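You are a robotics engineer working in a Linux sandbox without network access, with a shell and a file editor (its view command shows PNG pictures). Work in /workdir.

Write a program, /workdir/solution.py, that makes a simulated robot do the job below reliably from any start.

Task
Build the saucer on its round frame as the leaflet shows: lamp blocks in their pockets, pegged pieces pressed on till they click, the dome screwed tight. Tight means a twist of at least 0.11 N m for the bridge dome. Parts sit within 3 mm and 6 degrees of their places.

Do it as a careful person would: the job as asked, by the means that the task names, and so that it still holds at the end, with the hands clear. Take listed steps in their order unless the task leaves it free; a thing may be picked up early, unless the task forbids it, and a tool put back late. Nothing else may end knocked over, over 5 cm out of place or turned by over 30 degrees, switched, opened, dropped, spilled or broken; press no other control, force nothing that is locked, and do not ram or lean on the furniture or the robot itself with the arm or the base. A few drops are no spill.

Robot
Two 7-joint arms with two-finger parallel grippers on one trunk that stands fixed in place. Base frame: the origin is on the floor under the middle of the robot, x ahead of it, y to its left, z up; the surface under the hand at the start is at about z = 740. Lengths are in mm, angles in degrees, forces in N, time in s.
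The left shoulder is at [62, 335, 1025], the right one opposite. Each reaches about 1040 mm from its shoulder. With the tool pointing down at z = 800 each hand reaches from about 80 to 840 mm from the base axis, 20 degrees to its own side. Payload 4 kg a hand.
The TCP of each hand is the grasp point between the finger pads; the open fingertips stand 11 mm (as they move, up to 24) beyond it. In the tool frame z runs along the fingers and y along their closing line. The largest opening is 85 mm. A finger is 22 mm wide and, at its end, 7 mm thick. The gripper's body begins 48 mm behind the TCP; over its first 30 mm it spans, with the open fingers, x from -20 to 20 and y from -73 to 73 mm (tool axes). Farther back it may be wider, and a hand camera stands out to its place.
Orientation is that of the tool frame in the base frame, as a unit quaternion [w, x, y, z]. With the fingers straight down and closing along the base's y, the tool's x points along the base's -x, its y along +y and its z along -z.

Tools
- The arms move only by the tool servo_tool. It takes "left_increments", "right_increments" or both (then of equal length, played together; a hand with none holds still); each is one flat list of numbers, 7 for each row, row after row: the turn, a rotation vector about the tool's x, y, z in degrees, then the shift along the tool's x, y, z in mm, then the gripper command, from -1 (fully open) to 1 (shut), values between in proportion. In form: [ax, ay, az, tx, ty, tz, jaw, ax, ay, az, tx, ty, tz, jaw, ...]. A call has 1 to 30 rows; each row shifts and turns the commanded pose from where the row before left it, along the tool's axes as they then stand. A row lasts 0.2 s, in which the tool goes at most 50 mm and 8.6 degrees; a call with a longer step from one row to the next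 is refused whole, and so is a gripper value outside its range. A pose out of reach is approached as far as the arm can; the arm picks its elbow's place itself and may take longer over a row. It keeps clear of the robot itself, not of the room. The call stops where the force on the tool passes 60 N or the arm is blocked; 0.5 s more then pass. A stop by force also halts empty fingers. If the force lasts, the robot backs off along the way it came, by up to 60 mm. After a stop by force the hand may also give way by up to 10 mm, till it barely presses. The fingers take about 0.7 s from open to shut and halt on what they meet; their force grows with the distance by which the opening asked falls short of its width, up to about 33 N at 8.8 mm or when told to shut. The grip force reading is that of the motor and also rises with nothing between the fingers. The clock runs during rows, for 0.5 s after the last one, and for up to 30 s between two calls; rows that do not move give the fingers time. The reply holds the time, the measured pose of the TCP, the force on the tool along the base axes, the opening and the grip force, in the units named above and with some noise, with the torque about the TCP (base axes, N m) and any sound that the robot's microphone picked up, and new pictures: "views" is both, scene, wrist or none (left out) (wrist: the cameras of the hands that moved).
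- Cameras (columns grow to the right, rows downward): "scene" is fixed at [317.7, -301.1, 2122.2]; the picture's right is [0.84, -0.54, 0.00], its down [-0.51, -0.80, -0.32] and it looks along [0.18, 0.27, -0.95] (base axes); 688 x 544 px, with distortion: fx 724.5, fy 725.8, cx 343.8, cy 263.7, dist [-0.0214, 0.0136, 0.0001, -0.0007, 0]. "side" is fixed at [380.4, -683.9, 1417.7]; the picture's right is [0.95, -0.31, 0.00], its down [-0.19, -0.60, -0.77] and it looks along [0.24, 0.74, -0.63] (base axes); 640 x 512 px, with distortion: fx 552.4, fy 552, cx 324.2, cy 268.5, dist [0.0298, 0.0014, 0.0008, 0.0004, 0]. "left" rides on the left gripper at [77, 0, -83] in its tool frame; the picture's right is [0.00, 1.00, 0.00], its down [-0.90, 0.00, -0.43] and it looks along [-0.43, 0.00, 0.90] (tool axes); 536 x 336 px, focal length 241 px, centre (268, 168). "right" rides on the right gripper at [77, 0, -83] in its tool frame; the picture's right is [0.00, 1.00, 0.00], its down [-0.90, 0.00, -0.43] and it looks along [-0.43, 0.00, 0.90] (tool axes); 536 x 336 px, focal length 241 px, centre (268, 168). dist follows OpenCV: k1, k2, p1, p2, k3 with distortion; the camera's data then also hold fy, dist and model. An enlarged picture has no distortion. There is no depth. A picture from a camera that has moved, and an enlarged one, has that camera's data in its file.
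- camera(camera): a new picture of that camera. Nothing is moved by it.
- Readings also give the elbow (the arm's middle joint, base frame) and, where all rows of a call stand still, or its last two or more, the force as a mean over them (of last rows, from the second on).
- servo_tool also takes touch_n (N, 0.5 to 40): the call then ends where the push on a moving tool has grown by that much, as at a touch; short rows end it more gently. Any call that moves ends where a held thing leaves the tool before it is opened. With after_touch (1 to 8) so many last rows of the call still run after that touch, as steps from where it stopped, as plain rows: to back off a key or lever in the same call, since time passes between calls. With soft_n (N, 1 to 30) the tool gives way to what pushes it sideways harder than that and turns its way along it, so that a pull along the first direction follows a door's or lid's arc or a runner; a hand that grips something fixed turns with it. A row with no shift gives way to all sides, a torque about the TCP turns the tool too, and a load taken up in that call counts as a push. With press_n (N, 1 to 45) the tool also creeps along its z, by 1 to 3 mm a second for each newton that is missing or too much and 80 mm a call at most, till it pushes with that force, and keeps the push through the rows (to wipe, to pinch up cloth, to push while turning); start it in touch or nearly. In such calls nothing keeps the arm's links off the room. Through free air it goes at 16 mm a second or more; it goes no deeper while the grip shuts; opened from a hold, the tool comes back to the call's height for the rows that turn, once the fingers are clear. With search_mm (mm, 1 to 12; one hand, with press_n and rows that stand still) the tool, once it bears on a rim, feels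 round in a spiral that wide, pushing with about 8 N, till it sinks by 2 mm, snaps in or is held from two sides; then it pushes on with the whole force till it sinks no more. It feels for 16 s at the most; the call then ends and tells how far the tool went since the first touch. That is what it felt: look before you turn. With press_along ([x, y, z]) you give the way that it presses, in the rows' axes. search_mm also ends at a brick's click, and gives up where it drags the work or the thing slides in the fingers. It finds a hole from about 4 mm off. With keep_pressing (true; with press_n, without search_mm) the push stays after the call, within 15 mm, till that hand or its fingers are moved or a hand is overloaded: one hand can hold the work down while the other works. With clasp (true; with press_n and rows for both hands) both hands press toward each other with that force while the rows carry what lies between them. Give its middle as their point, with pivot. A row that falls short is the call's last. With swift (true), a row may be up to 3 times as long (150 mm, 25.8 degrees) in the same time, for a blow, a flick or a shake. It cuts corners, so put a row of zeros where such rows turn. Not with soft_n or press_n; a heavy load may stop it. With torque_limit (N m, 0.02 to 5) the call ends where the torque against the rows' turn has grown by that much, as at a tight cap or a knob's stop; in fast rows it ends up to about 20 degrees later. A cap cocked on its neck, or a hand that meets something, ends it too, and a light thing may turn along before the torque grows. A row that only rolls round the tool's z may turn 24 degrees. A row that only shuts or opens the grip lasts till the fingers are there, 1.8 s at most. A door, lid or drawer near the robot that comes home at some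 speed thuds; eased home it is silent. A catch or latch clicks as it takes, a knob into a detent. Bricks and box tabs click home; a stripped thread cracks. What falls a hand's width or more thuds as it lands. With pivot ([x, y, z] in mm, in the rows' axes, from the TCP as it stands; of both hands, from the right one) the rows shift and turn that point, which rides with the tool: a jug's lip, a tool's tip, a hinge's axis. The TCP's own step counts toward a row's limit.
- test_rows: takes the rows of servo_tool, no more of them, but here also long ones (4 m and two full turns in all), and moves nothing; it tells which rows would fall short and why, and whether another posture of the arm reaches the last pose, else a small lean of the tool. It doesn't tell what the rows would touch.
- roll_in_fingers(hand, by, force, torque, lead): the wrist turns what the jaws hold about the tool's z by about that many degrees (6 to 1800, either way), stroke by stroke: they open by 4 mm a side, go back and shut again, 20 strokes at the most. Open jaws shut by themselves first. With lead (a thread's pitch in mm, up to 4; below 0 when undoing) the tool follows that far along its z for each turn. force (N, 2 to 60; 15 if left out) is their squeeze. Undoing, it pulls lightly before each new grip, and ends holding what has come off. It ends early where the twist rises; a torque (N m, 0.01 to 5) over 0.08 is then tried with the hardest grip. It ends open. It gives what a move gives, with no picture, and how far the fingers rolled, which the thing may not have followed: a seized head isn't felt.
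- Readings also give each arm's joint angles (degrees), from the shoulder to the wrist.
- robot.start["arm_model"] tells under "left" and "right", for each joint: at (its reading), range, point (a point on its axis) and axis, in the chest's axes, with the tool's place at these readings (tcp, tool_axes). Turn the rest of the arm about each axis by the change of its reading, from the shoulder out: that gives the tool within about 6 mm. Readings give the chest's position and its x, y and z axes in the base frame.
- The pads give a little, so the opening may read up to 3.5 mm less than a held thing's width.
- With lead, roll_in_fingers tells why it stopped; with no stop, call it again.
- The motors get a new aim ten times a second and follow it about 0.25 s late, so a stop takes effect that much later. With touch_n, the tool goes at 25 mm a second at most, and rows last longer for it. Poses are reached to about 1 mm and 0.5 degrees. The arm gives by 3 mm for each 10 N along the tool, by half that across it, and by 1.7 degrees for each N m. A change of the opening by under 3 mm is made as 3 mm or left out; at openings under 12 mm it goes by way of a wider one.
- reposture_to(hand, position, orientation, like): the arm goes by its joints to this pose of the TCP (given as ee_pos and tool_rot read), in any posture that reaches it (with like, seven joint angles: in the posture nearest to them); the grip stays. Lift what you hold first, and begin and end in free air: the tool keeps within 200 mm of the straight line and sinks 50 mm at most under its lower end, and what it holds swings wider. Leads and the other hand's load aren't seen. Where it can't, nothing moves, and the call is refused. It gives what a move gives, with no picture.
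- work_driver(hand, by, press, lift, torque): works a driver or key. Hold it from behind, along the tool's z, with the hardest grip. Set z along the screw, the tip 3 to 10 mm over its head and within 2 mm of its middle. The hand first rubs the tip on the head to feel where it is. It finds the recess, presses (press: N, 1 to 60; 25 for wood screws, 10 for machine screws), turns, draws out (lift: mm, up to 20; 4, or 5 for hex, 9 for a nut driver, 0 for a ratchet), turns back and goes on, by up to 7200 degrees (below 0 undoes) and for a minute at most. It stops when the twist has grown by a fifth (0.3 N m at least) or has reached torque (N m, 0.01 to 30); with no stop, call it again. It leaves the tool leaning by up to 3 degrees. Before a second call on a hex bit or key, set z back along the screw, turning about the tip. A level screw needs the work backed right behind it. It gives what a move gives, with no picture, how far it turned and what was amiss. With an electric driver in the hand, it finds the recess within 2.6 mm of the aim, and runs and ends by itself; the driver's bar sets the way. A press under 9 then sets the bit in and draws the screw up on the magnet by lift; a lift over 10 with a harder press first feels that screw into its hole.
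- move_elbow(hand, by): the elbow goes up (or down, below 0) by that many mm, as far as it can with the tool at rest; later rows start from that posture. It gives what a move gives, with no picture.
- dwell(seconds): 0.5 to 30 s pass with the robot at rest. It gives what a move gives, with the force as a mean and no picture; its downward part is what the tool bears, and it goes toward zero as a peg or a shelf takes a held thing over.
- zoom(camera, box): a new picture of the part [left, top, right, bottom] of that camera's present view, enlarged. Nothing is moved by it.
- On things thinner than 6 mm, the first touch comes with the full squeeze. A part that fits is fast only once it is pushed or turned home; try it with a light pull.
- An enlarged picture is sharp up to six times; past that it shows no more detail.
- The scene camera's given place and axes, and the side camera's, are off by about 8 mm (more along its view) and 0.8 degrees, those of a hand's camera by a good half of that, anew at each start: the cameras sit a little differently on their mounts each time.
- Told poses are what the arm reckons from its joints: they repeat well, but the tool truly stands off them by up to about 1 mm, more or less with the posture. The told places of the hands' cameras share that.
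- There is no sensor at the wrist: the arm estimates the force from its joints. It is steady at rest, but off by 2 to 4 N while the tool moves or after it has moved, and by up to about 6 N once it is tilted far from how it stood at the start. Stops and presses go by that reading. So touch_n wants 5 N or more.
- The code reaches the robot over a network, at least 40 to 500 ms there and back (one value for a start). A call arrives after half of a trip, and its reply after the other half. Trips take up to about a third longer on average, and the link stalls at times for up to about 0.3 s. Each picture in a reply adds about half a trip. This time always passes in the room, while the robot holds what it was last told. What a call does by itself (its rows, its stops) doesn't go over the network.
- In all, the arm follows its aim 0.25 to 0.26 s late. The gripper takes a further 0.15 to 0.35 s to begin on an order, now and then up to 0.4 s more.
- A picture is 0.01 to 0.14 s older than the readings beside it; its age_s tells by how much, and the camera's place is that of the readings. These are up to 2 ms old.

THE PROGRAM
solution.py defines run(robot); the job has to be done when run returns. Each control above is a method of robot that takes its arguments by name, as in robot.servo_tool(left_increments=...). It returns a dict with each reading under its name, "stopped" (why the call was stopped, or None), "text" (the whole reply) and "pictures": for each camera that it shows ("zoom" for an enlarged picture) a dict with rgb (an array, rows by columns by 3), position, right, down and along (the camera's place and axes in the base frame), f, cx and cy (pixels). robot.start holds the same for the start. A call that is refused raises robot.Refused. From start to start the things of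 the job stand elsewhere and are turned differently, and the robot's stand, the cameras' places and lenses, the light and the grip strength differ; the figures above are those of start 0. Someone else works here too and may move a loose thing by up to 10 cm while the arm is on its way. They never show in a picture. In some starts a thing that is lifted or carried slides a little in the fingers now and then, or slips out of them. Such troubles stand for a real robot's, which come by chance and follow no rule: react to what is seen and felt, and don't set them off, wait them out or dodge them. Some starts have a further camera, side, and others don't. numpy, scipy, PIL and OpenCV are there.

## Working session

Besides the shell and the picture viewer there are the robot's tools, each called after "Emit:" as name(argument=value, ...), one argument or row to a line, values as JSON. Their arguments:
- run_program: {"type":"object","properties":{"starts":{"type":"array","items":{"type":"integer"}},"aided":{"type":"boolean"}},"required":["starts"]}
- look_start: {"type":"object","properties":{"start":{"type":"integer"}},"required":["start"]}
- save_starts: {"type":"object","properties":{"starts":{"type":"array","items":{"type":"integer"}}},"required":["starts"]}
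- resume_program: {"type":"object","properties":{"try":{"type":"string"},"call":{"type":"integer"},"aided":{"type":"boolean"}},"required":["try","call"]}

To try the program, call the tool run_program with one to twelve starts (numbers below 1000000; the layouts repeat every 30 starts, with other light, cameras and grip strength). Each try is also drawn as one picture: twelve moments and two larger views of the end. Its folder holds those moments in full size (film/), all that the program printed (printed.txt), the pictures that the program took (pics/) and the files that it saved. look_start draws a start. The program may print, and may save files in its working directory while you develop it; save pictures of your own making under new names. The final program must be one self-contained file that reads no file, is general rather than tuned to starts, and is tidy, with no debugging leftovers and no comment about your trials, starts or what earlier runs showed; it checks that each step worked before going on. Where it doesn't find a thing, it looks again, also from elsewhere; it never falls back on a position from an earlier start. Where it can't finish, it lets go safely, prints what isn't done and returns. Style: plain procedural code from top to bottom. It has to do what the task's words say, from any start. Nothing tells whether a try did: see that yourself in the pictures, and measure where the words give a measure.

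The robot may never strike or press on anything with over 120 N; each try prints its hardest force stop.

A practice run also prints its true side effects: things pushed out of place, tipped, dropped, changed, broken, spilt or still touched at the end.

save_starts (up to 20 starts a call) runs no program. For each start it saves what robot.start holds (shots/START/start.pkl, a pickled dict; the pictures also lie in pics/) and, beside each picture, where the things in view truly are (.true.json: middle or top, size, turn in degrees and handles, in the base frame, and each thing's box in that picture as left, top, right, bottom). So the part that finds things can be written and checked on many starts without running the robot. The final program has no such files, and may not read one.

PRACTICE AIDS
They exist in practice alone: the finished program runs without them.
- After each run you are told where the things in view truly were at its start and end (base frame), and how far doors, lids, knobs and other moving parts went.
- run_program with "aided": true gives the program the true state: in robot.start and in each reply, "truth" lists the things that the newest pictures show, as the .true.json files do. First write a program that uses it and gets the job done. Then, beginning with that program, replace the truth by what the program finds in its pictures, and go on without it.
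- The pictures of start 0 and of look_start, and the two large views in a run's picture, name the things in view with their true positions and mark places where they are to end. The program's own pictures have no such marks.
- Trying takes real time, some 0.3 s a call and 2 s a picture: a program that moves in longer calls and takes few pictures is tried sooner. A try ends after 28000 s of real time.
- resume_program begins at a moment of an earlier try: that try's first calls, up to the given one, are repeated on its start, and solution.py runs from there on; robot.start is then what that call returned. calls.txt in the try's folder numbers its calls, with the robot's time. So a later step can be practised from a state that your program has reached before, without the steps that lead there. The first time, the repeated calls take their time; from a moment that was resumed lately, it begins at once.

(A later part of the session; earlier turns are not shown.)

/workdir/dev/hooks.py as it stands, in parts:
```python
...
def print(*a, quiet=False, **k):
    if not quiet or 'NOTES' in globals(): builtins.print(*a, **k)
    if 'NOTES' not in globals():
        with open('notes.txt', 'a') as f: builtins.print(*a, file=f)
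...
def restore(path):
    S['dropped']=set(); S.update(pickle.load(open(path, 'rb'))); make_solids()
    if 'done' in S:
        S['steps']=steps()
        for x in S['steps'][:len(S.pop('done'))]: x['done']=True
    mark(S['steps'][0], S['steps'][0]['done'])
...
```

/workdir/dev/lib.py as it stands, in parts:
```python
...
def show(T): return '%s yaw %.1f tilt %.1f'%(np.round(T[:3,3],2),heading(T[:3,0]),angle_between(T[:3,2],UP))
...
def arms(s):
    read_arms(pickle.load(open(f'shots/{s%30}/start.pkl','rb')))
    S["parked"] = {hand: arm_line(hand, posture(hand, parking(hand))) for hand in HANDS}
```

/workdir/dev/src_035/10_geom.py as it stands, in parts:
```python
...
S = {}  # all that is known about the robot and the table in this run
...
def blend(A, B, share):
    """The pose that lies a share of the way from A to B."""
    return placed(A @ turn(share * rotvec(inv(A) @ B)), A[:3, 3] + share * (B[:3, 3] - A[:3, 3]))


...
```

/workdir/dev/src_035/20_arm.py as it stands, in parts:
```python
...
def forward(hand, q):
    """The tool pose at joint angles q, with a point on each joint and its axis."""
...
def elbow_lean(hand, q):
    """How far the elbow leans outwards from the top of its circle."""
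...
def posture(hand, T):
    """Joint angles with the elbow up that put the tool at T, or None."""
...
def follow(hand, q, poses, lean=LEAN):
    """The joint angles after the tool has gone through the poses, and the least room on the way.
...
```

Emit:
run_program(
  starts=[887,911,17,0],
)

```text
start 887: the program ran to its end; ended at 2406 s after 1133 calls; force stops 0; side effects: none; picture: runs/037_start887/film.png
truly, at the start (base frame, mm): window lamp block middle [279.0, 82.0, 756.0], turned 90.0 degrees; window lamp block middle [314.0, -102.0, 756.0], turned 89.0 degrees; window lamp block middle [330.0, -147.0, 756.0], turned -88.0 degrees; window lamp block middle [294.0, 45.0, 756.0], turned -55.0 degrees; window lamp block middle [285.0, -209.0, 756.0], turned 45.0 degrees; window lamp block middle [271.0, -271.0, 752.0], turned -158.0 degrees; bridge tower middle [495.0, -390.0, 768.0], turned -90.0 degrees; red hatch deck panel middle [438.0, 174.0, 757.0], turned -126.0 degrees; yellow hatch deck panel middle [328.0, 320.0, 757.0], turned -8.0 degrees; blue hatch deck panel middle [626.0, 301.0, 754.0], turned 0.0 degrees; green hatch deck panel middle [436.0, 318.0, 757.0], turned 64.0 degrees; orange hatch deck panel middle [571.0, 158.0, 757.0], turned 157.0 degrees; black hatch deck panel middle [340.0, 170.0, 757.0], turned -53.0 degrees; purple band hull piece middle [591.0, -282.0, 764.0], turned 156.0 degrees; white band hull piece middle [340.0, -255.0, 764.0], turned 87.0 degrees; teal band hull piece middle [471.0, -270.0, 764.0], turned -32.0 degrees
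truly, at the end (base frame, mm): window lamp block middle [460.0, -133.0, 759.0], turned 174.0 degrees; window lamp block middle [542.0, -100.0, 759.0], turned 50.0 degrees; window lamp block middle [542.0, 21.0, 759.0], turned -50.0 degrees; window lamp block middle [387.0, 5.0, 759.0], turned 62.0 degrees; window lamp block middle [460.0, 53.0, 759.0], turned 6.0 degrees; window lamp block middle [387.0, -84.0, 759.0], turned 118.0 degrees; bridge tower middle [470.0, -40.0, 776.0], turned 179.0 degrees; red hatch deck panel middle [541.0, 22.0, 765.0], turned -90.0 degrees; yellow hatch deck panel middle [459.0, 48.0, 765.0], turned -90.0 degrees; blue hatch deck panel middle [391.0, 8.0, 765.0], turned -90.0 degrees; green hatch deck panel middle [391.0, -88.0, 765.0], turned -90.0 degrees; orange hatch deck panel middle [459.0, -128.0, 765.0], turned -90.0 degrees; black hatch deck panel middle [541.0, -102.0, 765.0], turned -90.0 degrees; purple band hull piece middle [485.0, -2.0, 772.0], turned -90.0 degrees; white band hull piece middle [427.0, -40.0, 772.0], turned -90.0 degrees; teal band hull piece middle [485.0, -78.0, 772.0], turned -90.0 degrees
lamp: the arm was stopped on its way
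it slipped out of the fingers
lamp: the arm was stopped on its way
it slipped out of the fingers
lamp: the arm was stopped on its way
it slipped out of the fingers
board: the arm was stopped on its way
it slipped out of the fingers
yellow panel: the arm was stopped on its way
it slipped out of the fingers
orange panel: the arm was stopped on its way
it slipped out of the fingers
green panel: the arm was stopped on its way
it slipped out of the fingers
teal hull: the arm was stopped on its way
it slipped out of the fingers
white hull: the arm was stopped on its way
it slipped out of the fingers
purple hull: the arm was stopped on its way
it slipped out of the fingers
wedge: the arm was stopped on its way
it slipped out of the fingers
tower: the arm was stopped on its way
it slipped out of the fingers
dome: the arm was stopped on its way
it slipped out of the fingers
beacon: the arm was stopped on its way
it slipped out of the fingers
beacon: the hand did not get there
beacon: it is no longer where it was
beacon: the hand did not get there
The saucer is built.

start 911: the program ran to its end; ended at 2467 s after 1066 calls; force stops 0; side effects: none; picture: runs/037_start911/film.png
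truly, at the start (base frame, mm): window lamp block middle [369.0, 52.0, 746.0], turned 95.0 degrees; window lamp block middle [405.0, 97.0, 756.0], turned -121.0 degrees; window lamp block middle [406.0, 31.0, 756.0], turned 0.0 degrees; window lamp block middle [403.0, -43.0, 756.0], turned 83.0 degrees; window lamp block middle [368.0, -40.0, 752.0], turned -147.0 degrees; window lamp block middle [371.0, -82.0, 753.0], turned -166.0 degrees; bridge tower middle [517.0, -423.0, 765.0], turned 93.0 degrees; red hatch deck panel middle [538.0, 224.0, 757.0], turned -126.0 degrees; yellow hatch deck panel middle [405.0, 360.0, 757.0], turned 77.0 degrees; blue hatch deck panel middle [671.0, 380.0, 757.0], turned 55.0 degrees; green hatch deck panel middle [535.0, 397.0, 757.0], turned -159.0 degrees; orange hatch deck panel middle [674.0, 246.0, 757.0], turned 66.0 degrees; black hatch deck panel middle [440.0, 220.0, 757.0], turned -53.0 degrees; purple band hull piece middle [637.0, -205.0, 764.0], turned -155.0 degrees; white band hull piece middle [401.0, -189.0, 764.0], turned 137.0 degrees; teal band hull piece middle [537.0, -205.0, 764.0], turned -22.0 degrees
truly, at the end (base frame, mm): window lamp block middle [643.0, 71.0, 759.0], turned 130.0 degrees; window lamp block middle [561.0, -84.0, 759.0], turned 174.0 degrees; window lamp block middle [561.0, 103.0, 759.0], turned 6.0 degrees; window lamp block middle [487.0, 54.0, 759.0], turned 62.0 degrees; window lamp block middle [487.0, -34.0, 759.0], turned 118.0 degrees; window lamp block middle [643.0, -50.0, 759.0], turned -130.0 degrees; bridge tower middle [570.0, 10.0, 776.0], turned -32.0 degrees; red hatch deck panel middle [641.0, 72.0, 765.0], turned -90.0 degrees; yellow hatch deck panel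 middle [559.0, 98.0, 765.0], turned -90.0 degrees; blue hatch deck panel middle [492.0, 59.0, 765.0], turned -90.0 degrees; green hatch deck panel middle [492.0, -39.0, 765.0], turned -90.0 degrees; orange hatch deck panel middle [559.0, -78.0, 766.0], turned -90.0 degrees; black hatch deck panel middle [641.0, -51.0, 765.0], turned -90.0 degrees; purple band hull piece middle [585.0, 49.0, 772.0], turned -90.0 degrees; white band hull piece middle [527.0, 10.0, 772.0], turned -90.0 degrees; teal band hull piece middle [585.0, -28.0, 772.0], turned -90.0 degrees
lamp: the arm was stopped on its way
it slipped out of the fingers
lamp: the arm was stopped on its way
it slipped out of the fingers
lamp: the hand did not get there
lamp: the arm was stopped on its way
it slipped out of the fingers
board: the arm was stopped on its way
it slipped out of the fingers
yellow panel: the arm was stopped on its way
it slipped out of the fingers
orange panel: the arm was stopped on its way
it slipped out of the fingers
green panel: the arm was stopped on its way
it slipped out of the fingers
teal hull: the arm was stopped on its way
it slipped out of the fingers
white hull: the arm was stopped on its way
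it slipped out of the fingers
purple hull: the arm was stopped on its way
it slipped out of the fingers
wedge: the arm was stopped on its way
it slipped out of the fingers
tower: the arm was stopped on its way
it slipped out of the fingers
dome: the arm was stopped on its way
it slipped out of the fingers
beacon: the arm was stopped on its way
it slipped out of the fingers
The saucer is built.

start 17: the program ran to its end; ended at 4212 s after 1512 calls; force stops 0; side effects: none; picture: runs/037_start17/film.png
truly, at the start (base frame, mm): window lamp block middle [279.0, 82.0, 756.0], turned 90.0 degrees; window lamp block middle [314.0, -102.0, 756.0], turned 89.0 degrees; window lamp block middle [330.0, -147.0, 756.0], turned -88.0 degrees; window lamp block middle [294.0, 45.0, 756.0], turned -55.0 degrees; window lamp block middle [285.0, -209.0, 756.0], turned 45.0 degrees; window lamp block middle [271.0, -271.0, 752.0], turned -158.0 degrees; bridge tower middle [495.0, -390.0, 768.0], turned -90.0 degrees; red hatch deck panel middle [438.0, 174.0, 757.0], turned -126.0 degrees; yellow hatch deck panel middle [328.0, 320.0, 757.0], turned -8.0 degrees; blue hatch deck panel middle [626.0, 301.0, 754.0], turned 0.0 degrees; green hatch deck panel middle [436.0, 318.0, 757.0], turned 64.0 degrees; orange hatch deck panel middle [571.0, 158.0, 757.0], turned 157.0 degrees; black hatch deck panel middle [340.0, 170.0, 757.0], turned -53.0 degrees; purple band hull piece middle [591.0, -282.0, 764.0], turned 156.0 degrees; white band hull piece middle [340.0, -255.0, 764.0], turned 87.0 degrees; teal band hull piece middle [471.0, -270.0, 764.0], turned -32.0 degrees
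truly, at the end (base frame, mm): window lamp block middle [543.0, 21.0, 759.0], turned 130.0 degrees; window lamp block middle [387.0, -84.0, 759.0], turned 118.0 degrees; window lamp block middle [460.0, 54.0, 759.0], turned 6.0 degrees; window lamp block middle [387.0, 5.0, 759.0], turned 62.0 degrees; window lamp block middle [543.0, -100.0, 759.0], turned 50.0 degrees; window lamp block middle [460.0, -133.0, 759.0], turned -6.0 degrees; bridge tower middle [470.0, -40.0, 776.0], turned 170.0 degrees; red hatch deck panel middle [541.0, 22.0, 766.0], turned -90.0 degrees; yellow hatch deck panel middle [460.0, 48.0, 765.0], turned -90.0 degrees; blue hatch deck panel middle [391.0, 8.0, 766.0], turned -90.0 degrees; green hatch deck panel middle [391.0, -88.0, 766.0], turned -90.0 degrees; orange hatch deck panel middle [460.0, -128.0, 766.0], turned -90.0 degrees; black hatch deck panel middle [541.0, -101.0, 765.0], turned -90.0 degrees; purple band hull piece middle [485.0, -1.0, 772.0], turned -90.0 degrees; white band hull piece middle [427.0, -40.0, 772.0], turned -90.0 degrees; teal band hull piece middle [485.0, -78.0, 772.0], turned -90.0 degrees
lamp: the arm was stopped on its way
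it slipped out of the fingers
lamp: the arm was stopped on its way
it slipped out of the fingers
lamp: the arm was stopped on its way
it slipped out of the fingers
board: the arm was stopped on its way
it slipped out of the fingers
board: the arm was stopped on its way
board: the arm was stopped on its way
board: the arm was stopped on its way
board: the arm was stopped on its way
board: the arm was stopped on its way
board: the arm was stopped on its way
board: the arm was stopped on its way
board: the arm was stopped on its way
yellow panel: the arm was stopped on its way
it slipped out of the fingers
orange panel: the arm was stopped on its way
it slipped out of the fingers
orange panel: the fingers met something
orange panel: the fingers met something
orange panel: the fingers met something
green panel: the arm was stopped on its way
it slipped out of the fingers
teal hull: the arm was stopped on its way
it slipped out of the fingers
white hull: the arm was stopped on its way
it slipped out of the fingers
purple hull: the arm was stopped on its way
it slipped out of the fingers
wedge: the arm was stopped on its way
it slipped out of the fingers
tower: the arm was stopped on its way
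it slipped out of the fingers
dome: the arm was stopped on its way
it slipped out of the fingers
beacon: the arm was stopped on its way
it slipped out of the fingers
The saucer is built.

start 0: the program ran to its end; ended at 2640 s after 1177 calls; force stops 0; side effects: none; picture: runs/037_start0/film.png
truly, at the start (base frame, mm): window lamp block middle [469.0, 439.0, 744.0], turned 80.0 degrees; window lamp block middle [466.0, -70.0, 744.0], turned 56.0 degrees; window lamp block middle [459.0, 154.0, 744.0], turned 37.0 degrees; window lamp block middle [498.0, 73.0, 756.0], turned -156.0 degrees; window lamp block middle [483.0, -9.0, 756.0], turned -59.0 degrees; window lamp block middle [517.0, 159.0, 756.0], turned -134.0 degrees; bridge tower middle [688.0, -330.0, 768.0], turned 158.0 degrees; red hatch deck panel middle [638.0, 274.0, 757.0], turned -126.0 degrees; yellow hatch deck panel middle [535.0, 413.0, 757.0], turned 178.0 degrees; blue hatch deck panel middle [790.0, 458.0, 757.0], turned 88.0 degrees; green hatch deck panel middle [642.0, 480.0, 757.0], turned 106.0 degrees; orange hatch deck panel middle [731.0, 270.0, 757.0], turned 8.0 degrees; black hatch deck panel middle [502.0, 271.0, 757.0], turned 73.0 degrees; purple band hull piece middle [774.0, -177.0, 764.0], turned 90.0 degrees; white band hull piece middle [539.0, -155.0, 764.0], turned 87.0 degrees; teal band hull piece middle [637.0, -155.0, 764.0], turned -22.0 degrees
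truly, at the end (base frame, mm): window lamp block middle [743.0, -1.0, 759.0], turned -129.0 degrees; window lamp block middle [587.0, 15.0, 759.0], turned 118.0 degrees; window lamp block middle [660.0, -34.0, 759.0], turned 174.0 degrees; window lamp block middle [661.0, 153.0, 759.0], turned -175.0 degrees; window lamp block middle [743.0, 120.0, 759.0], turned -50.0 degrees; window lamp block middle [588.0, 104.0, 759.0], turned -118.0 degrees; bridge tower middle [671.0, 60.0, 776.0], turned 132.0 degrees; red hatch deck panel middle [742.0, 121.0, 766.0], turned -90.0 degrees; yellow hatch deck panel middle [660.0, 148.0, 766.0], turned -90.0 degrees; blue hatch deck panel middle [592.0, 108.0, 766.0], turned -90.0 degrees; green hatch deck panel middle [592.0, 11.0, 766.0], turned -90.0 degrees; orange hatch deck panel middle [660.0, -29.0, 765.0], turned -90.0 degrees; black hatch deck panel middle [741.0, -2.0, 765.0], turned -90.0 degrees; purple band hull piece middle [686.0, 98.0, 772.0], turned -90.0 degrees; white band hull piece middle [627.0, 60.0, 773.0], turned -90.0 degrees; teal band hull piece middle [686.0, 21.0, 772.0], turned -90.0 degrees
lamp: the arm was stopped on its way
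it slipped out of the fingers
lamp: the arm was stopped on its way
it slipped out of the fingers
lamp: the arm was stopped on its way
it slipped out of the fingers
board: the arm was stopped on its way
it slipped out of the fingers
board: it is no longer where it was
yellow panel: the arm was stopped on its way
it slipped out of the fingers
orange panel: the arm was stopped on its way
it slipped out of the fingers
green panel: the arm was stopped on its way
it slipped out of the fingers
teal hull: the arm was stopped on its way
it slipped out of the fingers
white hull: the arm was stopped on its way
it slipped out of the fingers
purple hull: the arm was stopped on its way
it slipped out of the fingers
wedge: the arm was stopped on its way
it slipped out of the fingers
tower: the arm was stopped on its way
it slipped out of the fingers
dome: the arm was stopped on its way
it slipped out of the fingers
beacon: the arm was stopped on its way
it slipped out of the fingers
The saucer is built.
```

```bash
cd /workdir; awk '/^6 board/,/^7 yellow/' runs/037_start17/notes.txt | cut -c1-190 | head -90; echo ....; awk '/^19 beacon/,0' runs/037_start887/notes.txt | cut -c1-190 | head -60
```

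```text
6 board t 1081.3 cpu 151
    inspect board right 0.86 [356.67, -446.57, 758.83] 0.02  [-0.87, 1.35, 1.75]
    mat 0.87 [-0.0, -0.21]
    sits 421.44 -7.41 67.19
    pregrasp right 0 32 0.58 0.93 [0.05, -0.12, -0.06]
    down None [-1.72, 1.46, -2.96] [-0.6, -0.2, 0.2]
    gap 16.1 16 [0.0, 0.1, 0.9]
    held 16.1 0.78 [-0.2, -0.18, 0.39] [0.56, 0.17, -0.16]
DROPPED board [-0.0, 1.0, 77.0]
board: the arm was stopped on its way
it slipped out of the fingers
    tumbled 0.75 0.75 179.32
    inspect board right 0.75 [446.59, -5.83, 766.47] 179.32 FALLEN [-22.17, 33.66, -35.68]
    tumbled 0.75 0.75 179.66
    inspect board right 0.75 [446.72, -5.77, 766.91] 179.66  [0.14, 0.06, 0.45]
    sits 41.36 0.72 179.97
    detour [('right', 46, 12.0, [331.0, 12.0, 929.0], 90), ('left', 46, 12.0, [331.0, 64.0, 749.0], 0)]
    pregrasp right 12.0 55 0.11 0.72 [-0.04, 0.22, -0.01]
    down None [0.41, -0.19, -0.27] [-1.3, -0.5, 0.7]
    gap 46.0 46 [-1.3, -0.5, 0.7]
    follows [0.65, -0.24, -0.17]
    follows [0.53, -0.18, -0.0]
    held 46.0 0.74 [-0.18, -0.1, -0.02] [-0.67, 0.2, 0.0]
    held 46.0 0.65 [-0.13, 0.03, 0.09] [-0.18, -0.06, 0.11]
    !! stopped servo_tool stopped in row 9 (left hand): the arm was blocked (upper arm on something outside); the commanded pose is now the measured one
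board: the arm was stopped on its way
    lowered None [0.03, 0.2, 0.63] [-1.5, 0.0, 3.6] 1.07 179.75
    tumbled 0.74 0.74 179.89
    inspect board right 0.74 [446.65, -6.23, 767.19] 179.89  [-0.07, -0.62, 0.16]
    sits 41.03 1.04 179.64
    detour [('right', 46, 12.0, [331.0, 12.0, 929.0], 90), ('left', 46, 12.0, [331.0, 64.0, 749.0], 0)]
    pregrasp right 12.0 55 0.67 0.72 [-0.02, -0.07, -0.22]
    down None [0.51, 0.1, -0.3] [-0.5, 0.5, 0.9]
    gap 46.0 46 [-0.5, 0.5, 0.9]
    follows [0.54, -0.38, 0.1]
    follows [0.62, -0.29, -0.09]
    held 46.0 0.73 [0.22, -0.11, 0.16] [0.01, 0.19, -0.09]
    held 46.0 0.64 [-0.12, 0.03, 0.11] [-0.11, -0.04, 0.09]
    !! stopped servo_tool stopped in row 10 (left hand): the arm was blocked (upper arm on something outside); the commanded pose is now the measured one
board: the arm was stopped on its way
    lowered None [-0.02, -0.01, 0.5] [-1.2, 0.0, 1.4] 0.38 179.58
    found frame 0.84 [469.24, -39.93, 750.51] 0.21 0.62
    found yellow panel 0.92 [322.67, 321.28, 758.5] 1.04
    found blue panel 0.94 [630.83, 299.89, 748.22] 4.7
    found red panel 0.8 [435.36, 170.91, 755.36] 2.3
    found orange panel 0.76 [565.33, 157.64, 755.27] 1.39
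    found green panel 0.92 [434.58, 311.93, 757.34] 1.63
    found teal hull 0.88 [474.72, -270.86, 765.34] 2.13
    found purple hull 0.88 [593.74, -286.26, 761.42] 1.71
    found black panel 0.86 [337.09, 170.62, 755.96] 2.08
    found white hull 0.92 [340.07, -255.66, 766.09] 5.62
    found tower 0.78 [495.2, -389.1, 773.61] 1.67
    inspect dome right 0.78 [640.66, -433.66, 745.27] 1.91  [-0.64, -0.52, 0.09]
    found dome 0.68 [640.61, -433.68, 745.39] 0.0
    found beacon 0.76 [608.48, -196.15, 746.14] 4.41
    found wedge 0.81 [502.47, -488.59, 755.99] 5.8
    tumbled 0.73 0.73 179.73
    inspect board right 0.73 [446.73, -6.75, 766.86] 179.73  [0.8, 0.56, 0.36]
    found board 0.71 [446.73, -6.74, 766.86] 179.79
    tumbled 0.74 0.74 179.97
    inspect board right 0.74 [446.62, -6.77, 767.2] 179.97  [-0.11, -0.03, 0.33]
    sits 40.19 1.29 179.87
    detour [('right', 46, 12.0, [331.0, 12.0, 929.0], 90), ('left', 46, 12.0, [331.0, 64.0, 749.0], 0)]
    pregrasp right 12.0 55 0.62 0.72 [0.3, 0.02, -0.09]
    down None [-0.08, 1.18, -0.44] [-0.2, -0.1, 0.2]
    gap 46.0 46 [-0.2, -0.1, 0.2]
    follows [0.34, -0.85, 0.11]
    follows [0.52, -0.84, 0.35]
    held 46.0 0.73 [-0.23, -0.14, -0.1] [1.0, -0.29, 0.25]
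    held 46.0 0.64 [-0.16, 0.02, 0.17] [0.17, -0.03, 0.01]
    !! stopped servo_tool stopped in row 16 (left hand): the arm was blocked (upper arm on something outside); the commanded pose is now the measured one
    !! stopped servo_tool stopped in row 3 (left hand): the arm was blocked (upper arm on something outside); the commanded pose is now the measured one
board: the arm was stopped on its way
    lowered None [0.34, 0.19, 0.42] [0.2, 0.7, 1.9] 1.44 179.77
    tumbled 0.73 0.73 179.67
    inspect board right 0.73 [446.39, -6.95, 767.03] 179.67  [-0.63, -0.42, -0.1]
    sits 40.16 1.16 179.89
    detour [('right', 46, 12.0, [331.0, 12.0, 929.0], 90), ('left', 46, 12.0, [331.0, 64.0, 749.0], 0)]
    pregrasp right 12.0 55 0.26 0.72 [0.2, -0.13, -0.13]
    down None [-0.86, 0.85, -0.65] [-1.5, -1.1, -0.1]
    gap 46.0 46 [-1.5, -1.0, -0.1]
    follows [0.5, -0.94, 0.13]
    follows [0.63, -0.85, 0.33]
    held 46.0 0.74 [-0.52, -0.11, -0.01] [0.34, 0.31, 0.28]
    held 46.0 0.63 [-0.15, 0.03, 0.14] [-0.04, -0.08, 0.08]
    !! stopped servo_tool stopped in row 15 (left hand): the arm was blocked (upper arm on something outside); the commanded pose is now the measured one
    !! stopped servo_tool stopped in row 3 (left hand): the arm was blocked (upper arm on something outside); the commanded pose is now the measured one
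board: the arm was stopped on its way
    lowered None [0.53, -0.41, 0.69] [-0.5, 1.2, 1.8] 0.57 179.68
    tumbled 0.73 0.73 179.62
....
19 beacon t 1834.8 cpu 320
    inspect beacon right 0.76 [608.22, -196.28, 745.92] 1.53  [0.91, 0.35, -1.02]
    mat 0.75 [-0.04, -0.0]
    sits 162.6 -52.16 0.0
    detour [('right', 13.6, 15.0, [387.0, -189.0, 749.0], 0)]
    pregrasp right 15.0 29.6 0.16 0.75 [-0.0, -0.09, -0.1]
    down None [-0.39, -0.71, 0.7] [-1.7, 0.5, -0.4]
    gap 13.6 13.6 [-1.8, 0.4, -0.1]
    held 13.6 0.73 [0.09, 0.03, 0.13] [0.05, 0.41, -0.0]
    held 13.6 0.83 [-0.02, -0.02, 0.02] [0.03, -0.04, -0.0]
    lowered None [0.35, 0.46, 0.83] [-0.8, 0.2, 2.4] 0.38 0.0
    inspect beacon right 0.83 [386.42, -189.14, 756.16] 0.71  [-0.6, -0.58, 0.06]
    sits 227.88 -41.9 0.0
    pregrasp right 0 29.6 0.23 0.83 [0.01, -0.21, -0.22]
    down None [0.21, -0.14, 0.31] [-1.3, 0.0, 1.5]
    gap 13.2 13.6 [-1.4, -0.1, 1.4]
    held 13.2 0.85 [-0.0, -0.02, 0.15] [-0.04, 0.49, 0.0]
DROPPED beacon [-4.0, -80.0, 56.0]
beacon: the arm was stopped on its way
it slipped out of the fingers
    tumbled 0.44 0.44 91.42
    inspect beacon right 0.44 [471.97, -107.13, 789.61] 91.42 FALLEN [5.88, 14.33, 10.86]
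    found frame 0.87 [469.42, -40.72, 749.54] 0.06 0.59
    found beacon 0.83 [428.82, -187.41, 751.3] 88.88
    tumbled 0.68 0.68 90.49
    inspect beacon right 0.68 [428.72, -188.0, 756.53] 90.49  [-0.09, -0.6, 5.23]
    sits 196.97 -40.96 90.31
    detour [('right', 13.6, 18.0, [334.0, -208.0, 752.0], 25)]
    pregrasp right 18.0 29.6 0.11 0.55 [0.06, -0.89, -0.24]
    down None [0.76, -0.63, 0.5] [-1.3, 2.2, 0.1]
    gap 13.6 13.6 [-1.1, 2.0, 0.3]
    held 13.2 0.51 [-0.05, -0.02, 0.01] [0.0, -0.29, -0.05]
    reposture_to right
    !! fell short right 112.18 [97.6, 41.4, 15.6, 140.5, 62.3, 55.8, -175.7]
beacon: the hand did not get there
    reposture_to right
    lowered stopped in row 8 (right hand): the force on the tool changed by as much as was asked; the commanded pose now lies on the row's line, as far along as the tool got [0.06, -0.39, 0.
    tumbled 0.74 0.74 90.44
    inspect beacon right 0.74 [385.52, -190.7, 756.76] 90.44  [-1.09, -1.2, 0.8]
    sits 229.67 -40.71 110.02
    detour [('right', 13.6, 23.0, [388.0, -191.0, 752.0], 20)]
    pregrasp right 23.0 29.6 9.88 0.76 [0.33, 0.05, -0.08]
    down None [0.18, -0.16, 0.25] [-0.4, -1.8, -0.5]
    gap 13.2 13.6 [-1.2, -1.6, -1.3]
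    held 13.2 0.7 [-0.39, -0.03, 0.04] [0.02, -0.04, 0.11]
    held 12.8 0.72 [-0.19, -0.02, 0.16] [0.01, -0.98, 0.05]
    lowered None [0.14, 0.68, 2.43] [1.0, -4.0, 7.1] 61.01 20.0
    tumbled 0.85 0.85 179.11
    inspect beacon right 0.85 [387.01, -191.97, 756.06] 179.11  [0.13, -3.69, -3.61]
    sits 229.42 -41.42 180.0
    detour [('right', 13.6, 18.0, [389.0, -194.0, 761.0], 120)]
    pregrasp right 18.0 29.6 0.26 0.81 [-0.08, 0.17, -0.02]
    down None [-0.04, -0.22, 0.15] [-2.1, 0.6, -0.2]
    gap 13.2 13.6 [-2.2, 0.6, -0.2]
    held 13.2 0.62 [-0.2, -0.05, -0.05] [-0.1, 0.27, 0.0]
    held 13.2 0.64 [0.03, 0.02, -0.08] [-0.06, 0.1, 0.0]
    lowered stopped in row 8 (right hand): the force on the tool changed by as much as was asked; the commanded pose now lies on the row's line, as far along as the tool got [-0.03, 0.11, 1.
    tumbled 0.7 0.73 86.56
    inspect beacon right 0.73 [386.73, -195.53, 757.22] 86.56  [-0.07, -6.65, -1.6]
    sits 231.99 -40.27 103.08
```

```bash
cd /workdir && grep -n "blocked" runs/037_start17/calls.txt | head; head -3 runs/037_start17/calls.txt | cut -c1-200; python3 - <<'EOF'
import re
L=open('runs/037_start17/elbows.txt').read().splitlines()
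idx=[i for i,l in enumerate(L) if float(re.findall(r'\[([^\]]*)\]',l)[0].split(',')[1])>490]
shown=set()
for i in idx[:12]:
    for j in range(i-2,i+2):
        if j not in shown:
            shown.add(j); g=re.findall(r'\[([^\]]*)\]',L[j]); print(j,L[j].split()[:2],g[0],'|',g[2])
EOF
```

```text
1 2.6 s move_elbow
2 9.4 s servo_tool
3 16.4 s servo_tool
307 ['1192.3', 'servo_tool'] 65.0, 357.9, 1445.0 | -63.2, 4.4, -51.7, 115.1, 4.3, 62.4, 9.2
308 ['1193.9', 'move_elbow'] 65.0, 357.9, 1445.0 | -63.2, 4.4, -51.7, 115.1, 4.3, 62.4, 9.2
309 ['1199.1', 'servo_tool'] 108.1, 523.9, 1394.9 | -74.0, 29.0, -49.6, 137.5, -48.8, 47.9, 98.5
310 ['1200.6', 'servo_tool'] 108.1, 523.9, 1394.9 | -74.0, 29.0, -49.6, 137.5, -48.8, 47.9, 98.5
311 ['1203.2', 'servo_tool'] 64.1, 483.1, 1416.9 | -85.7, 21.9, -46.4, 129.2, -38.5, 67.8, 94.6
332 ['1276.2', 'servo_tool'] 65.9, 355.1, 1444.9 | -59.8, 4.0, -47.7, 115.2, 3.3, 62.2, 10.7
333 ['1277.8', 'move_elbow'] 65.9, 355.1, 1444.9 | -59.8, 4.0, -47.7, 115.2, 3.3, 62.2, 10.7
334 ['1283.0', 'servo_tool'] 113.1, 524.1, 1395.0 | -72.4, 29.1, -47.8, 137.4, -49.1, 48.8, 100.5
335 ['1284.5', 'servo_tool'] 113.1, 524.1, 1395.0 | -72.5, 29.1, -47.8, 137.4, -49.0, 48.8, 100.5
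336 ['1287.0', 'servo_tool'] 69.9, 486.0, 1415.9 | -83.6, 22.4, -44.3, 128.9, -38.6, 68.3, 96.3
371 ['1459.5', 'servo_tool'] 69.0, 339.1, 1444.9 | -22.0, 1.7, -8.0, 116.0, 0.3, 62.4, 13.6
372 ['1461.2', 'move_elbow'] 69.0, 339.1, 1444.9 | -22.0, 1.7, -8.0, 116.1, 0.3, 62.4, 13.6
373 ['1466.6', 'servo_tool'] 282.9, 533.9, 1318.3 | -41.4, 46.1, -18.6, 135.3, -61.9, 66.2, 137.2
374 ['1468.2', 'servo_tool'] 282.9, 533.9, 1318.3 | -41.4, 46.1, -18.6, 135.3, -61.9, 66.2, 137.2
375 ['1469.6', 'servo_tool'] 278.1, 534.2, 1322.0 | -42.1, 45.4, -17.9, 134.6, -59.4, 67.7, 135.7
376 ['1473.6', 'servo_tool'] 70.9, 342.0, 1445.0 | -27.5, 2.2, -12.8, 115.8, 0.2, 62.2, 14.1
397 ['1545.3', 'servo_tool'] 70.9, 342.0, 1445.0 | -27.4, 2.3, -12.8, 115.9, 0.2, 62.1, 14.2
398 ['1547.0', 'move_elbow'] 70.9, 342.0, 1445.0 | -27.4, 2.3, -12.8, 115.9, 0.2, 62.1, 14.2
399 ['1552.1', 'servo_tool'] 250.0, 533.9, 1340.0 | -45.8, 41.8, -22.0, 134.8, -58.6, 63.7, 128.4
400 ['1553.6', 'servo_tool'] 250.0, 533.9, 1340.0 | -45.8, 41.8, -22.0, 134.8, -58.6, 63.6, 128.4
401 ['1555.1', 'servo_tool'] 244.0, 534.0, 1343.1 | -46.7, 41.1, -21.4, 133.8, -56.2, 65.4, 126.9
402 ['1558.9', 'servo_tool'] 69.2, 342.2, 1444.9 | -31.8, 2.1, -17.5, 115.9, 0.7, 62.2, 13.6
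422 ['1629.6', 'servo_tool'] 69.2, 342.2, 1444.9 | -31.8, 2.2, -17.5, 115.9, 0.7, 62.2, 13.6
423 ['1631.3', 'move_elbow'] 69.2, 342.2, 1444.9 | -31.8, 2.2, -17.5, 115.9, 0.7, 62.2, 13.6
424 ['1637.2', 'servo_tool'] 233.0, 523.0, 1356.0 | -46.8, 38.3, -23.0, 135.0, -57.5, 62.7, 125.0
425 ['1638.8', 'servo_tool'] 233.0, 523.0, 1356.0 | -46.8, 38.3, -23.0, 135.0, -57.4, 62.7, 124.9
426 ['1641.4', 'servo_tool'] 190.0, 526.9, 1373.0 | -55.2, 34.4, -18.6, 127.2, -45.2, 75.8, 118.2
```

```bash
cd /workdir && cat > /tmp/t.py <<'EOF'
exec(open('dev/lib.py').read())
arms(887); restore('runs/037_start17/cp06.pkl')
print(S['mat'])
for a,b in (([-63.2, 4.4, -51.7, 115.1, 4.3, 62.4, 9.2],[-74.0, 29.0, -49.6, 137.5, -48.8, 47.9, 98.5]),([-22.0, 1.7, -8.0, 116.1, 0.3, 62.4, 13.6],[-41.4, 46.1, -18.6, 135.3, -61.9, 66.2, 137.2]),([-31.8, 2.2, -17.5, 115.9, 0.7, 62.2, 13.6],[-46.8, 38.3, -23.0, 135.0, -57.5, 62.7, 125.0])):
    a,b=np.array(a),np.array(b); A,B=forward('left',a)[0],forward('left',b)[0]
    print(show(A),'->',show(B),'true lean',elbow_lean('left',a),elbow_lean('left',b),forward('left',b)[1][[3,5]])
    q=a
    for s in np.arange(1,11)/10:
        q=follow('left',q,[blend(A,B,s)],None)[0]; print('  ',q,round(elbow_lean('left',q)),forward('left',q)[1][3])
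    print(posture('left',B), forward('left',posture('left',B))[1][3])
EOF
OMP_NUM_THREADS=1 python3 /tmp/t.py; sed -n '/def arms/,/^def [b-z]/p' dev/lib.py
```

```text
{'pose': array([[  1.  ,  -0.  ,   0.  , 436.85],
       [  0.  ,   1.  ,   0.  , -40.  ],
       [  0.  ,   0.  ,   1.  , 748.86],
       [  0.  ,   0.  ,   0.  ,   1.  ]]), 'half': array([160.1 , 420.04])}
[339.27 400.38 989.21] yaw 0.4 tilt 179.6 -> [335.63 231.43 960.01] yaw -14.6 tilt 123.0 true lean 4.356863514479721 23.829510307787537 [[ 107.51  524.32 1395.28]
 [ 268.14  482.24 1128.33]]
   [-67.54   2.22 -51.48 117.42  -4.09  60.05  20.62] 2 [  57.01  343.62 1445.57]
   [-70.74   0.87 -50.51 119.81 -12.25  58.74  31.96] 1 [  53.09  334.12 1445.72]
   [-72.94   0.55 -49.23 122.26 -19.64  58.13  42.63] 0 [  52.39  331.66 1445.72]
   [-74.5    1.33 -48.16 124.74 -26.05  57.8   52.4 ] 1 [  53.98  337.01 1445.69]
   [-75.7    3.23 -47.63 127.22 -31.48  57.39  61.31] 3 [  57.32  350.41 1445.29]
   [-76.62   6.28 -47.75 129.63 -36.02  56.58  69.43] 6 [  62.14  372.12 1443.68]
   [-77.17  10.53 -48.45 131.94 -39.8   55.13  76.89] 10 [  68.53  402.25 1439.48]
   [-77.18  15.96 -49.5  134.07 -42.94  52.94  83.86] 14 [  77.04  440.18 1430.79]
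   [-76.55  22.48 -50.64 135.95 -45.6   50.08  90.57] 20 [  88.66  484.06 1415.59]
   [-75.31  29.89 -51.67 137.47 -47.89  46.81  97.24] 25 [ 104.31  530.83 1392.2 ]
[-47.77  20.73 -14.23 138.31 -56.86  62.24 111.29] [ 154.8   443.19 1419.  ]
[339.07 399.68 989.51] yaw 0.3 tilt 179.8 -> [332.19 162.9  949.28] yaw -13.6 tilt 102.0 true lean 0.38152147538473874 14.477388118217476 [[ 282.36  534.15 1318.15]
 [ 320.39  465.38 1013.75]]
   [-24.7    0.16  -6.41 119.12  -9.12  60.14  26.87] 0 [  58.03  335.29 1445.7 ]
   [-26.99  -0.19  -4.33 122.24 -18.73  59.19  40.95] 0 [  55.71  334.11 1445.69]
   [-29.05   0.78  -2.24 125.4  -27.97  59.52  55.34] 0 [  62.05  337.55 1445.66]
   [-31.06   3.21  -0.66 128.51 -36.39  60.89  69.62] 0 [  77.2   346.9  1445.04]
   [-33.08   7.15   0.   131.42 -43.68  62.92  83.49] 0 [ 100.78  363.28 1442.43]
   [-34.96  12.58  -0.47 133.94 -49.75  65.15  96.72] 1 [ 131.82  387.1  1435.61]
   [-36.41  19.39  -2.06 135.85 -54.67  67.17 109.18] 1 [ 168.83  417.33 1421.92]
   [-37.16  27.31  -4.57 136.91 -58.55  68.76 120.7 ] 3 [ 210.02  450.87 1399.05]
   [-37.    35.95  -7.69 136.85 -61.42  70.   131.04] 6 [ 253.26  482.86 1366.06]
   [-35.89  44.82 -11.1  135.5  -63.19  71.09 139.89] 9 [ 296.13  508.08 1324.28]
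[-32.77  44.34  -6.91 135.62 -63.76  73.75 141.27] [ 303.65  493.76 1326.42]
[338.9  402.48 988.45] yaw 0.4 tilt 179.8 -> [331.81 183.06 954.82] yaw -18.8 tilt 109.3 true lean 0.9270524221614617 15.074119813846476 [[ 232.67  522.98 1356.68]
 [ 314.72  474.69 1057.06]]
   [-34.52   0.78 -16.2  118.51  -8.07  60.3   26.08] 0 [  59.89  337.03 1445.68]
   [-36.78   0.36 -14.54 121.19 -16.79  59.51  38.91] 0 [  57.32  335.24 1445.7 ]
   [-38.71   1.04 -12.92 123.91 -25.01  59.68  51.68] 0 [  61.22  338.36 1445.65]
   [-40.47   2.88 -11.7  126.58 -32.44  60.52  64.12] 1 [  71.4   347.27 1445.23]
   [-42.11   5.94 -11.19 129.14 -38.95  61.71  76.07] 2 [  87.53  362.63 1443.57]
   [-43.56  10.21 -11.53 131.45 -44.49  62.93  87.45] 3 [ 109.16  384.71 1439.26]
   [-44.67  15.66 -12.7  133.37 -49.14  63.89  98.23] 4 [ 135.74  413.05 1430.46]
   [-45.25  22.19 -14.57 134.74 -52.98  64.44 108.37] 6 [ 166.69  445.97 1415.13]
   [-45.14  29.6  -16.92 135.37 -56.03  64.62 117.79] 9 [ 201.26  480.42 1391.69]
   [-44.26  37.58 -19.51 135.09 -58.25  64.63 126.33] 13 [ 238.33  512.3  1359.69]
[-36.12  36.01  -8.5  135.39 -60.09  70.48 130.05] [ 255.82  480.05 1365.84]
def arms(s):
    read_arms(pickle.load(open(f'shots/{s%30}/start.pkl','rb')))
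    S["parked"] = {hand: arm_line(hand, posture(hand, parking(hand))) for hand in HANDS}
```

```bash
cd /workdir && cat runs/02[5-9]*/notes.txt runs/03[0-7]*/notes.txt | grep "!! stopped" | sed 's/row [0-9]*//; s/(left hand)//; s/(right hand)//' | sort | uniq -c | sort -rn | cut -c1-220; grep -B6 -A3 "slipped out" runs/035_start778/notes.txt | cut -c1-200;  awk '/^11 orange/,/^12 green/' runs/037_start17/notes.txt | cut -c1-170 | grep -v "found" | head -70
```

```text
     98     !! stopped roll_in_fingers the twist at the wrist rose to the torque asked for
     12     !! stopped servo_tool stopped in  : the held thing left the tool; the commanded pose is now the measured one
     12     !! stopped servo_tool stopped in  : the arm was blocked (upper arm on something outside); the commanded pose is now the measured one
      3     !! stopped servo_tool stopped in  : the arm was blocked; the commanded pose is now the measured one
      1     !! stopped servo_tool stopped in  : the arm was blocked (hand on the other arm); the commanded pose is now the measured one
    mat 0.78 [0.26, -0.12]
    sits 391.95 -11.04 148.5
    pregrasp left 7.0 61.8 15.76 0.97 [0.21, -0.38, -0.02]
    down None [0.98, -0.47, -1.42] [3.6, 0.3, 3.2]
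    gap 46.5 45.8 [3.6, 0.4, 3.2]
    !! stopped servo_tool stopped in row 5 (left hand): the held thing left the tool; the commanded pose is now the measured one
blue panel: it slipped out of the fingers
    inspect blue panel left 0.95 [662.06, 380.69, 753.26] 15.5 FALLEN [-1.65, 8.33, 1.01]
    mat 0.78 [0.02, 0.28]
    inspect blue panel left 0.94 [662.14, 380.72, 753.09] 15.53  [0.08, 0.04, -0.2]
11 orange panel t 2551.1 cpu 482
    inspect orange panel left 0.86 [565.59, 158.44, 756.34] 1.0  [-0.07, 0.56, 1.52]
    mat 0.79 [0.32, -0.0]
    sits 309.49 -8.4 113.5
    pregrasp left 0.0 61.8 0.16 0.92 [0.42, -0.21, 0.95]
    down None [-0.18, 0.3, -0.72] [-0.1, -1.4, 1.1]
    gap 46.0 45.8 [0.1, -0.6, 1.3]
    held 46.0 0.92 [-0.22, 0.11, 0.22] [-0.0, -0.03, 0.19]
DROPPED orange panel [18.0, -20.0, 71.0]
orange panel: the arm was stopped on its way
it slipped out of the fingers
    tumbled 0.56 0.9 23.74
    inspect orange panel left 0.9 [498.57, -30.89, 776.0] 23.74 FALLEN [11.55, 29.29, -5.9]
    inspect orange panel left 0.89 [498.59, -30.93, 776.38] 23.97  [0.02, -0.03, 0.35]
    sits 108.71 11.68 46.03
    pregrasp right 3.5 51.8 23.95 0.93 [1.28, -1.22, -1.58]
    down stopped in row 5 (right hand): the force on the tool changed by as much as was asked; the commanded pose now lies on the row's line, as far along as the tool got
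    gap 52.4 45.8 [0.6, -1.3, -1.4]
orange panel: the fingers met something
    inspect orange panel right 0.87 [499.21, -31.85, 774.35] 23.53  [-0.68, 0.31, -0.47]
    sits 108.12 9.56 46.11
    pregrasp right 8.5 51.8 23.59 0.94 [0.57, -0.21, 0.61]
    down stopped in row 5 (right hand): the force on the tool changed by as much as was asked; the commanded pose now lies on the row's line, as far along as the tool got
    gap 52.0 45.8 [-1.5, -0.2, 2.7]
orange panel: the fingers met something
    tumbled 0.42 0.5 68.81
    inspect orange panel right 0.42 [470.91, -232.32, 803.75] 92.43  [8.19, 7.08, 0.63]
    tumbled 0.45 0.57 79.53
    inspect orange panel right 0.45 [358.91, -254.25, 805.82] 89.28  [-0.97, -22.83, 2.83]
    inspect dome right 0.76 [640.63, -433.41, 745.08] 3.47  [-0.78, 0.15, -0.01]
    tumbled 0.54 0.59 81.88
    inspect orange panel right 0.54 [465.68, -104.16, 806.71] 92.0  [5.59, 3.97, 25.35]
    tumbled 0.56 0.64 77.35
    inspect orange panel right 0.56 [509.38, -61.24, 810.32] 92.4  [-1.49, 3.12, 5.69]
    tumbled 0.56 0.84 23.75
    inspect orange panel right 0.84 [498.82, -31.73, 774.72] 23.75 FALLEN [29.68, 9.64, 0.86]
    inspect orange panel right 0.87 [499.1, -31.88, 774.71] 23.82  [0.31, -0.19, 0.07]
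    sits 109.01 11.58 46.45
    pregrasp right 8.5 51.8 23.88 0.82 [0.19, 0.52, 0.22]
    down stopped in row 5 (right hand): the force on the tool changed by as much as was asked; the commanded pose now lies on the row's line, as far along as the tool got
    gap 52.4 45.8 [1.3, 0.3, 1.9]
orange panel: the fingers met something
    inspect orange panel right 0.87 [499.19, -31.91, 775.11] 24.04  [-0.04, -0.61, 0.27]
    sits 109.0 12.08 46.55
    pregrasp right 13.5 51.8 25.21 0.91 [0.54, -0.22, 0.18]
    down None [-1.17, 1.03, 0.09] [-3.8, 0.2, 1.9]
    gap 45.1 45.8 [0.5, 0.1, 0.9]
    follows [0.59, 0.43, 0.3]
    follows [0.65, 0.12, 0.44]
    held 45.1 0.85 [-0.41, 0.31, 0.74] [0.4, -0.2, 0.2]
    held 45.1 0.92 [0.02, 0.02, -0.1] [0.16, -0.11, 0.1]
    frame 0.76 [0.13, 0.1, 0.18] 0.26
    room 2.33 True 10.33
    align 1.3 21.28 0.37
    held 45.1 0.92 [0.02, -0.01, -0.01] [0.03, -0.06, -0.02]
    frame 0.81 [0.06, 0.24, -0.1] 0.23
    room 2.31 True 10.39
    align 0.57 9.92 0.19
    touch True [0.83, 0.0, 6.63] [-1.0, 0.7, 1.0] [] 2936.2
    press 20 ['the right tool went since the first touch: [0.0, 0.0, -5.0]', 'heard: snap'] [-1.6, 0.4, -1.7] 45.1 2942.6
    end [0.93, 0.0, 0.73]
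    frame 0.78 [0.05, -0.01, -0.1] 0.16
    placed 0.96 1
    sits 0.74 1.57 0.65
12 green panel t 2948.9 cpu 641
```

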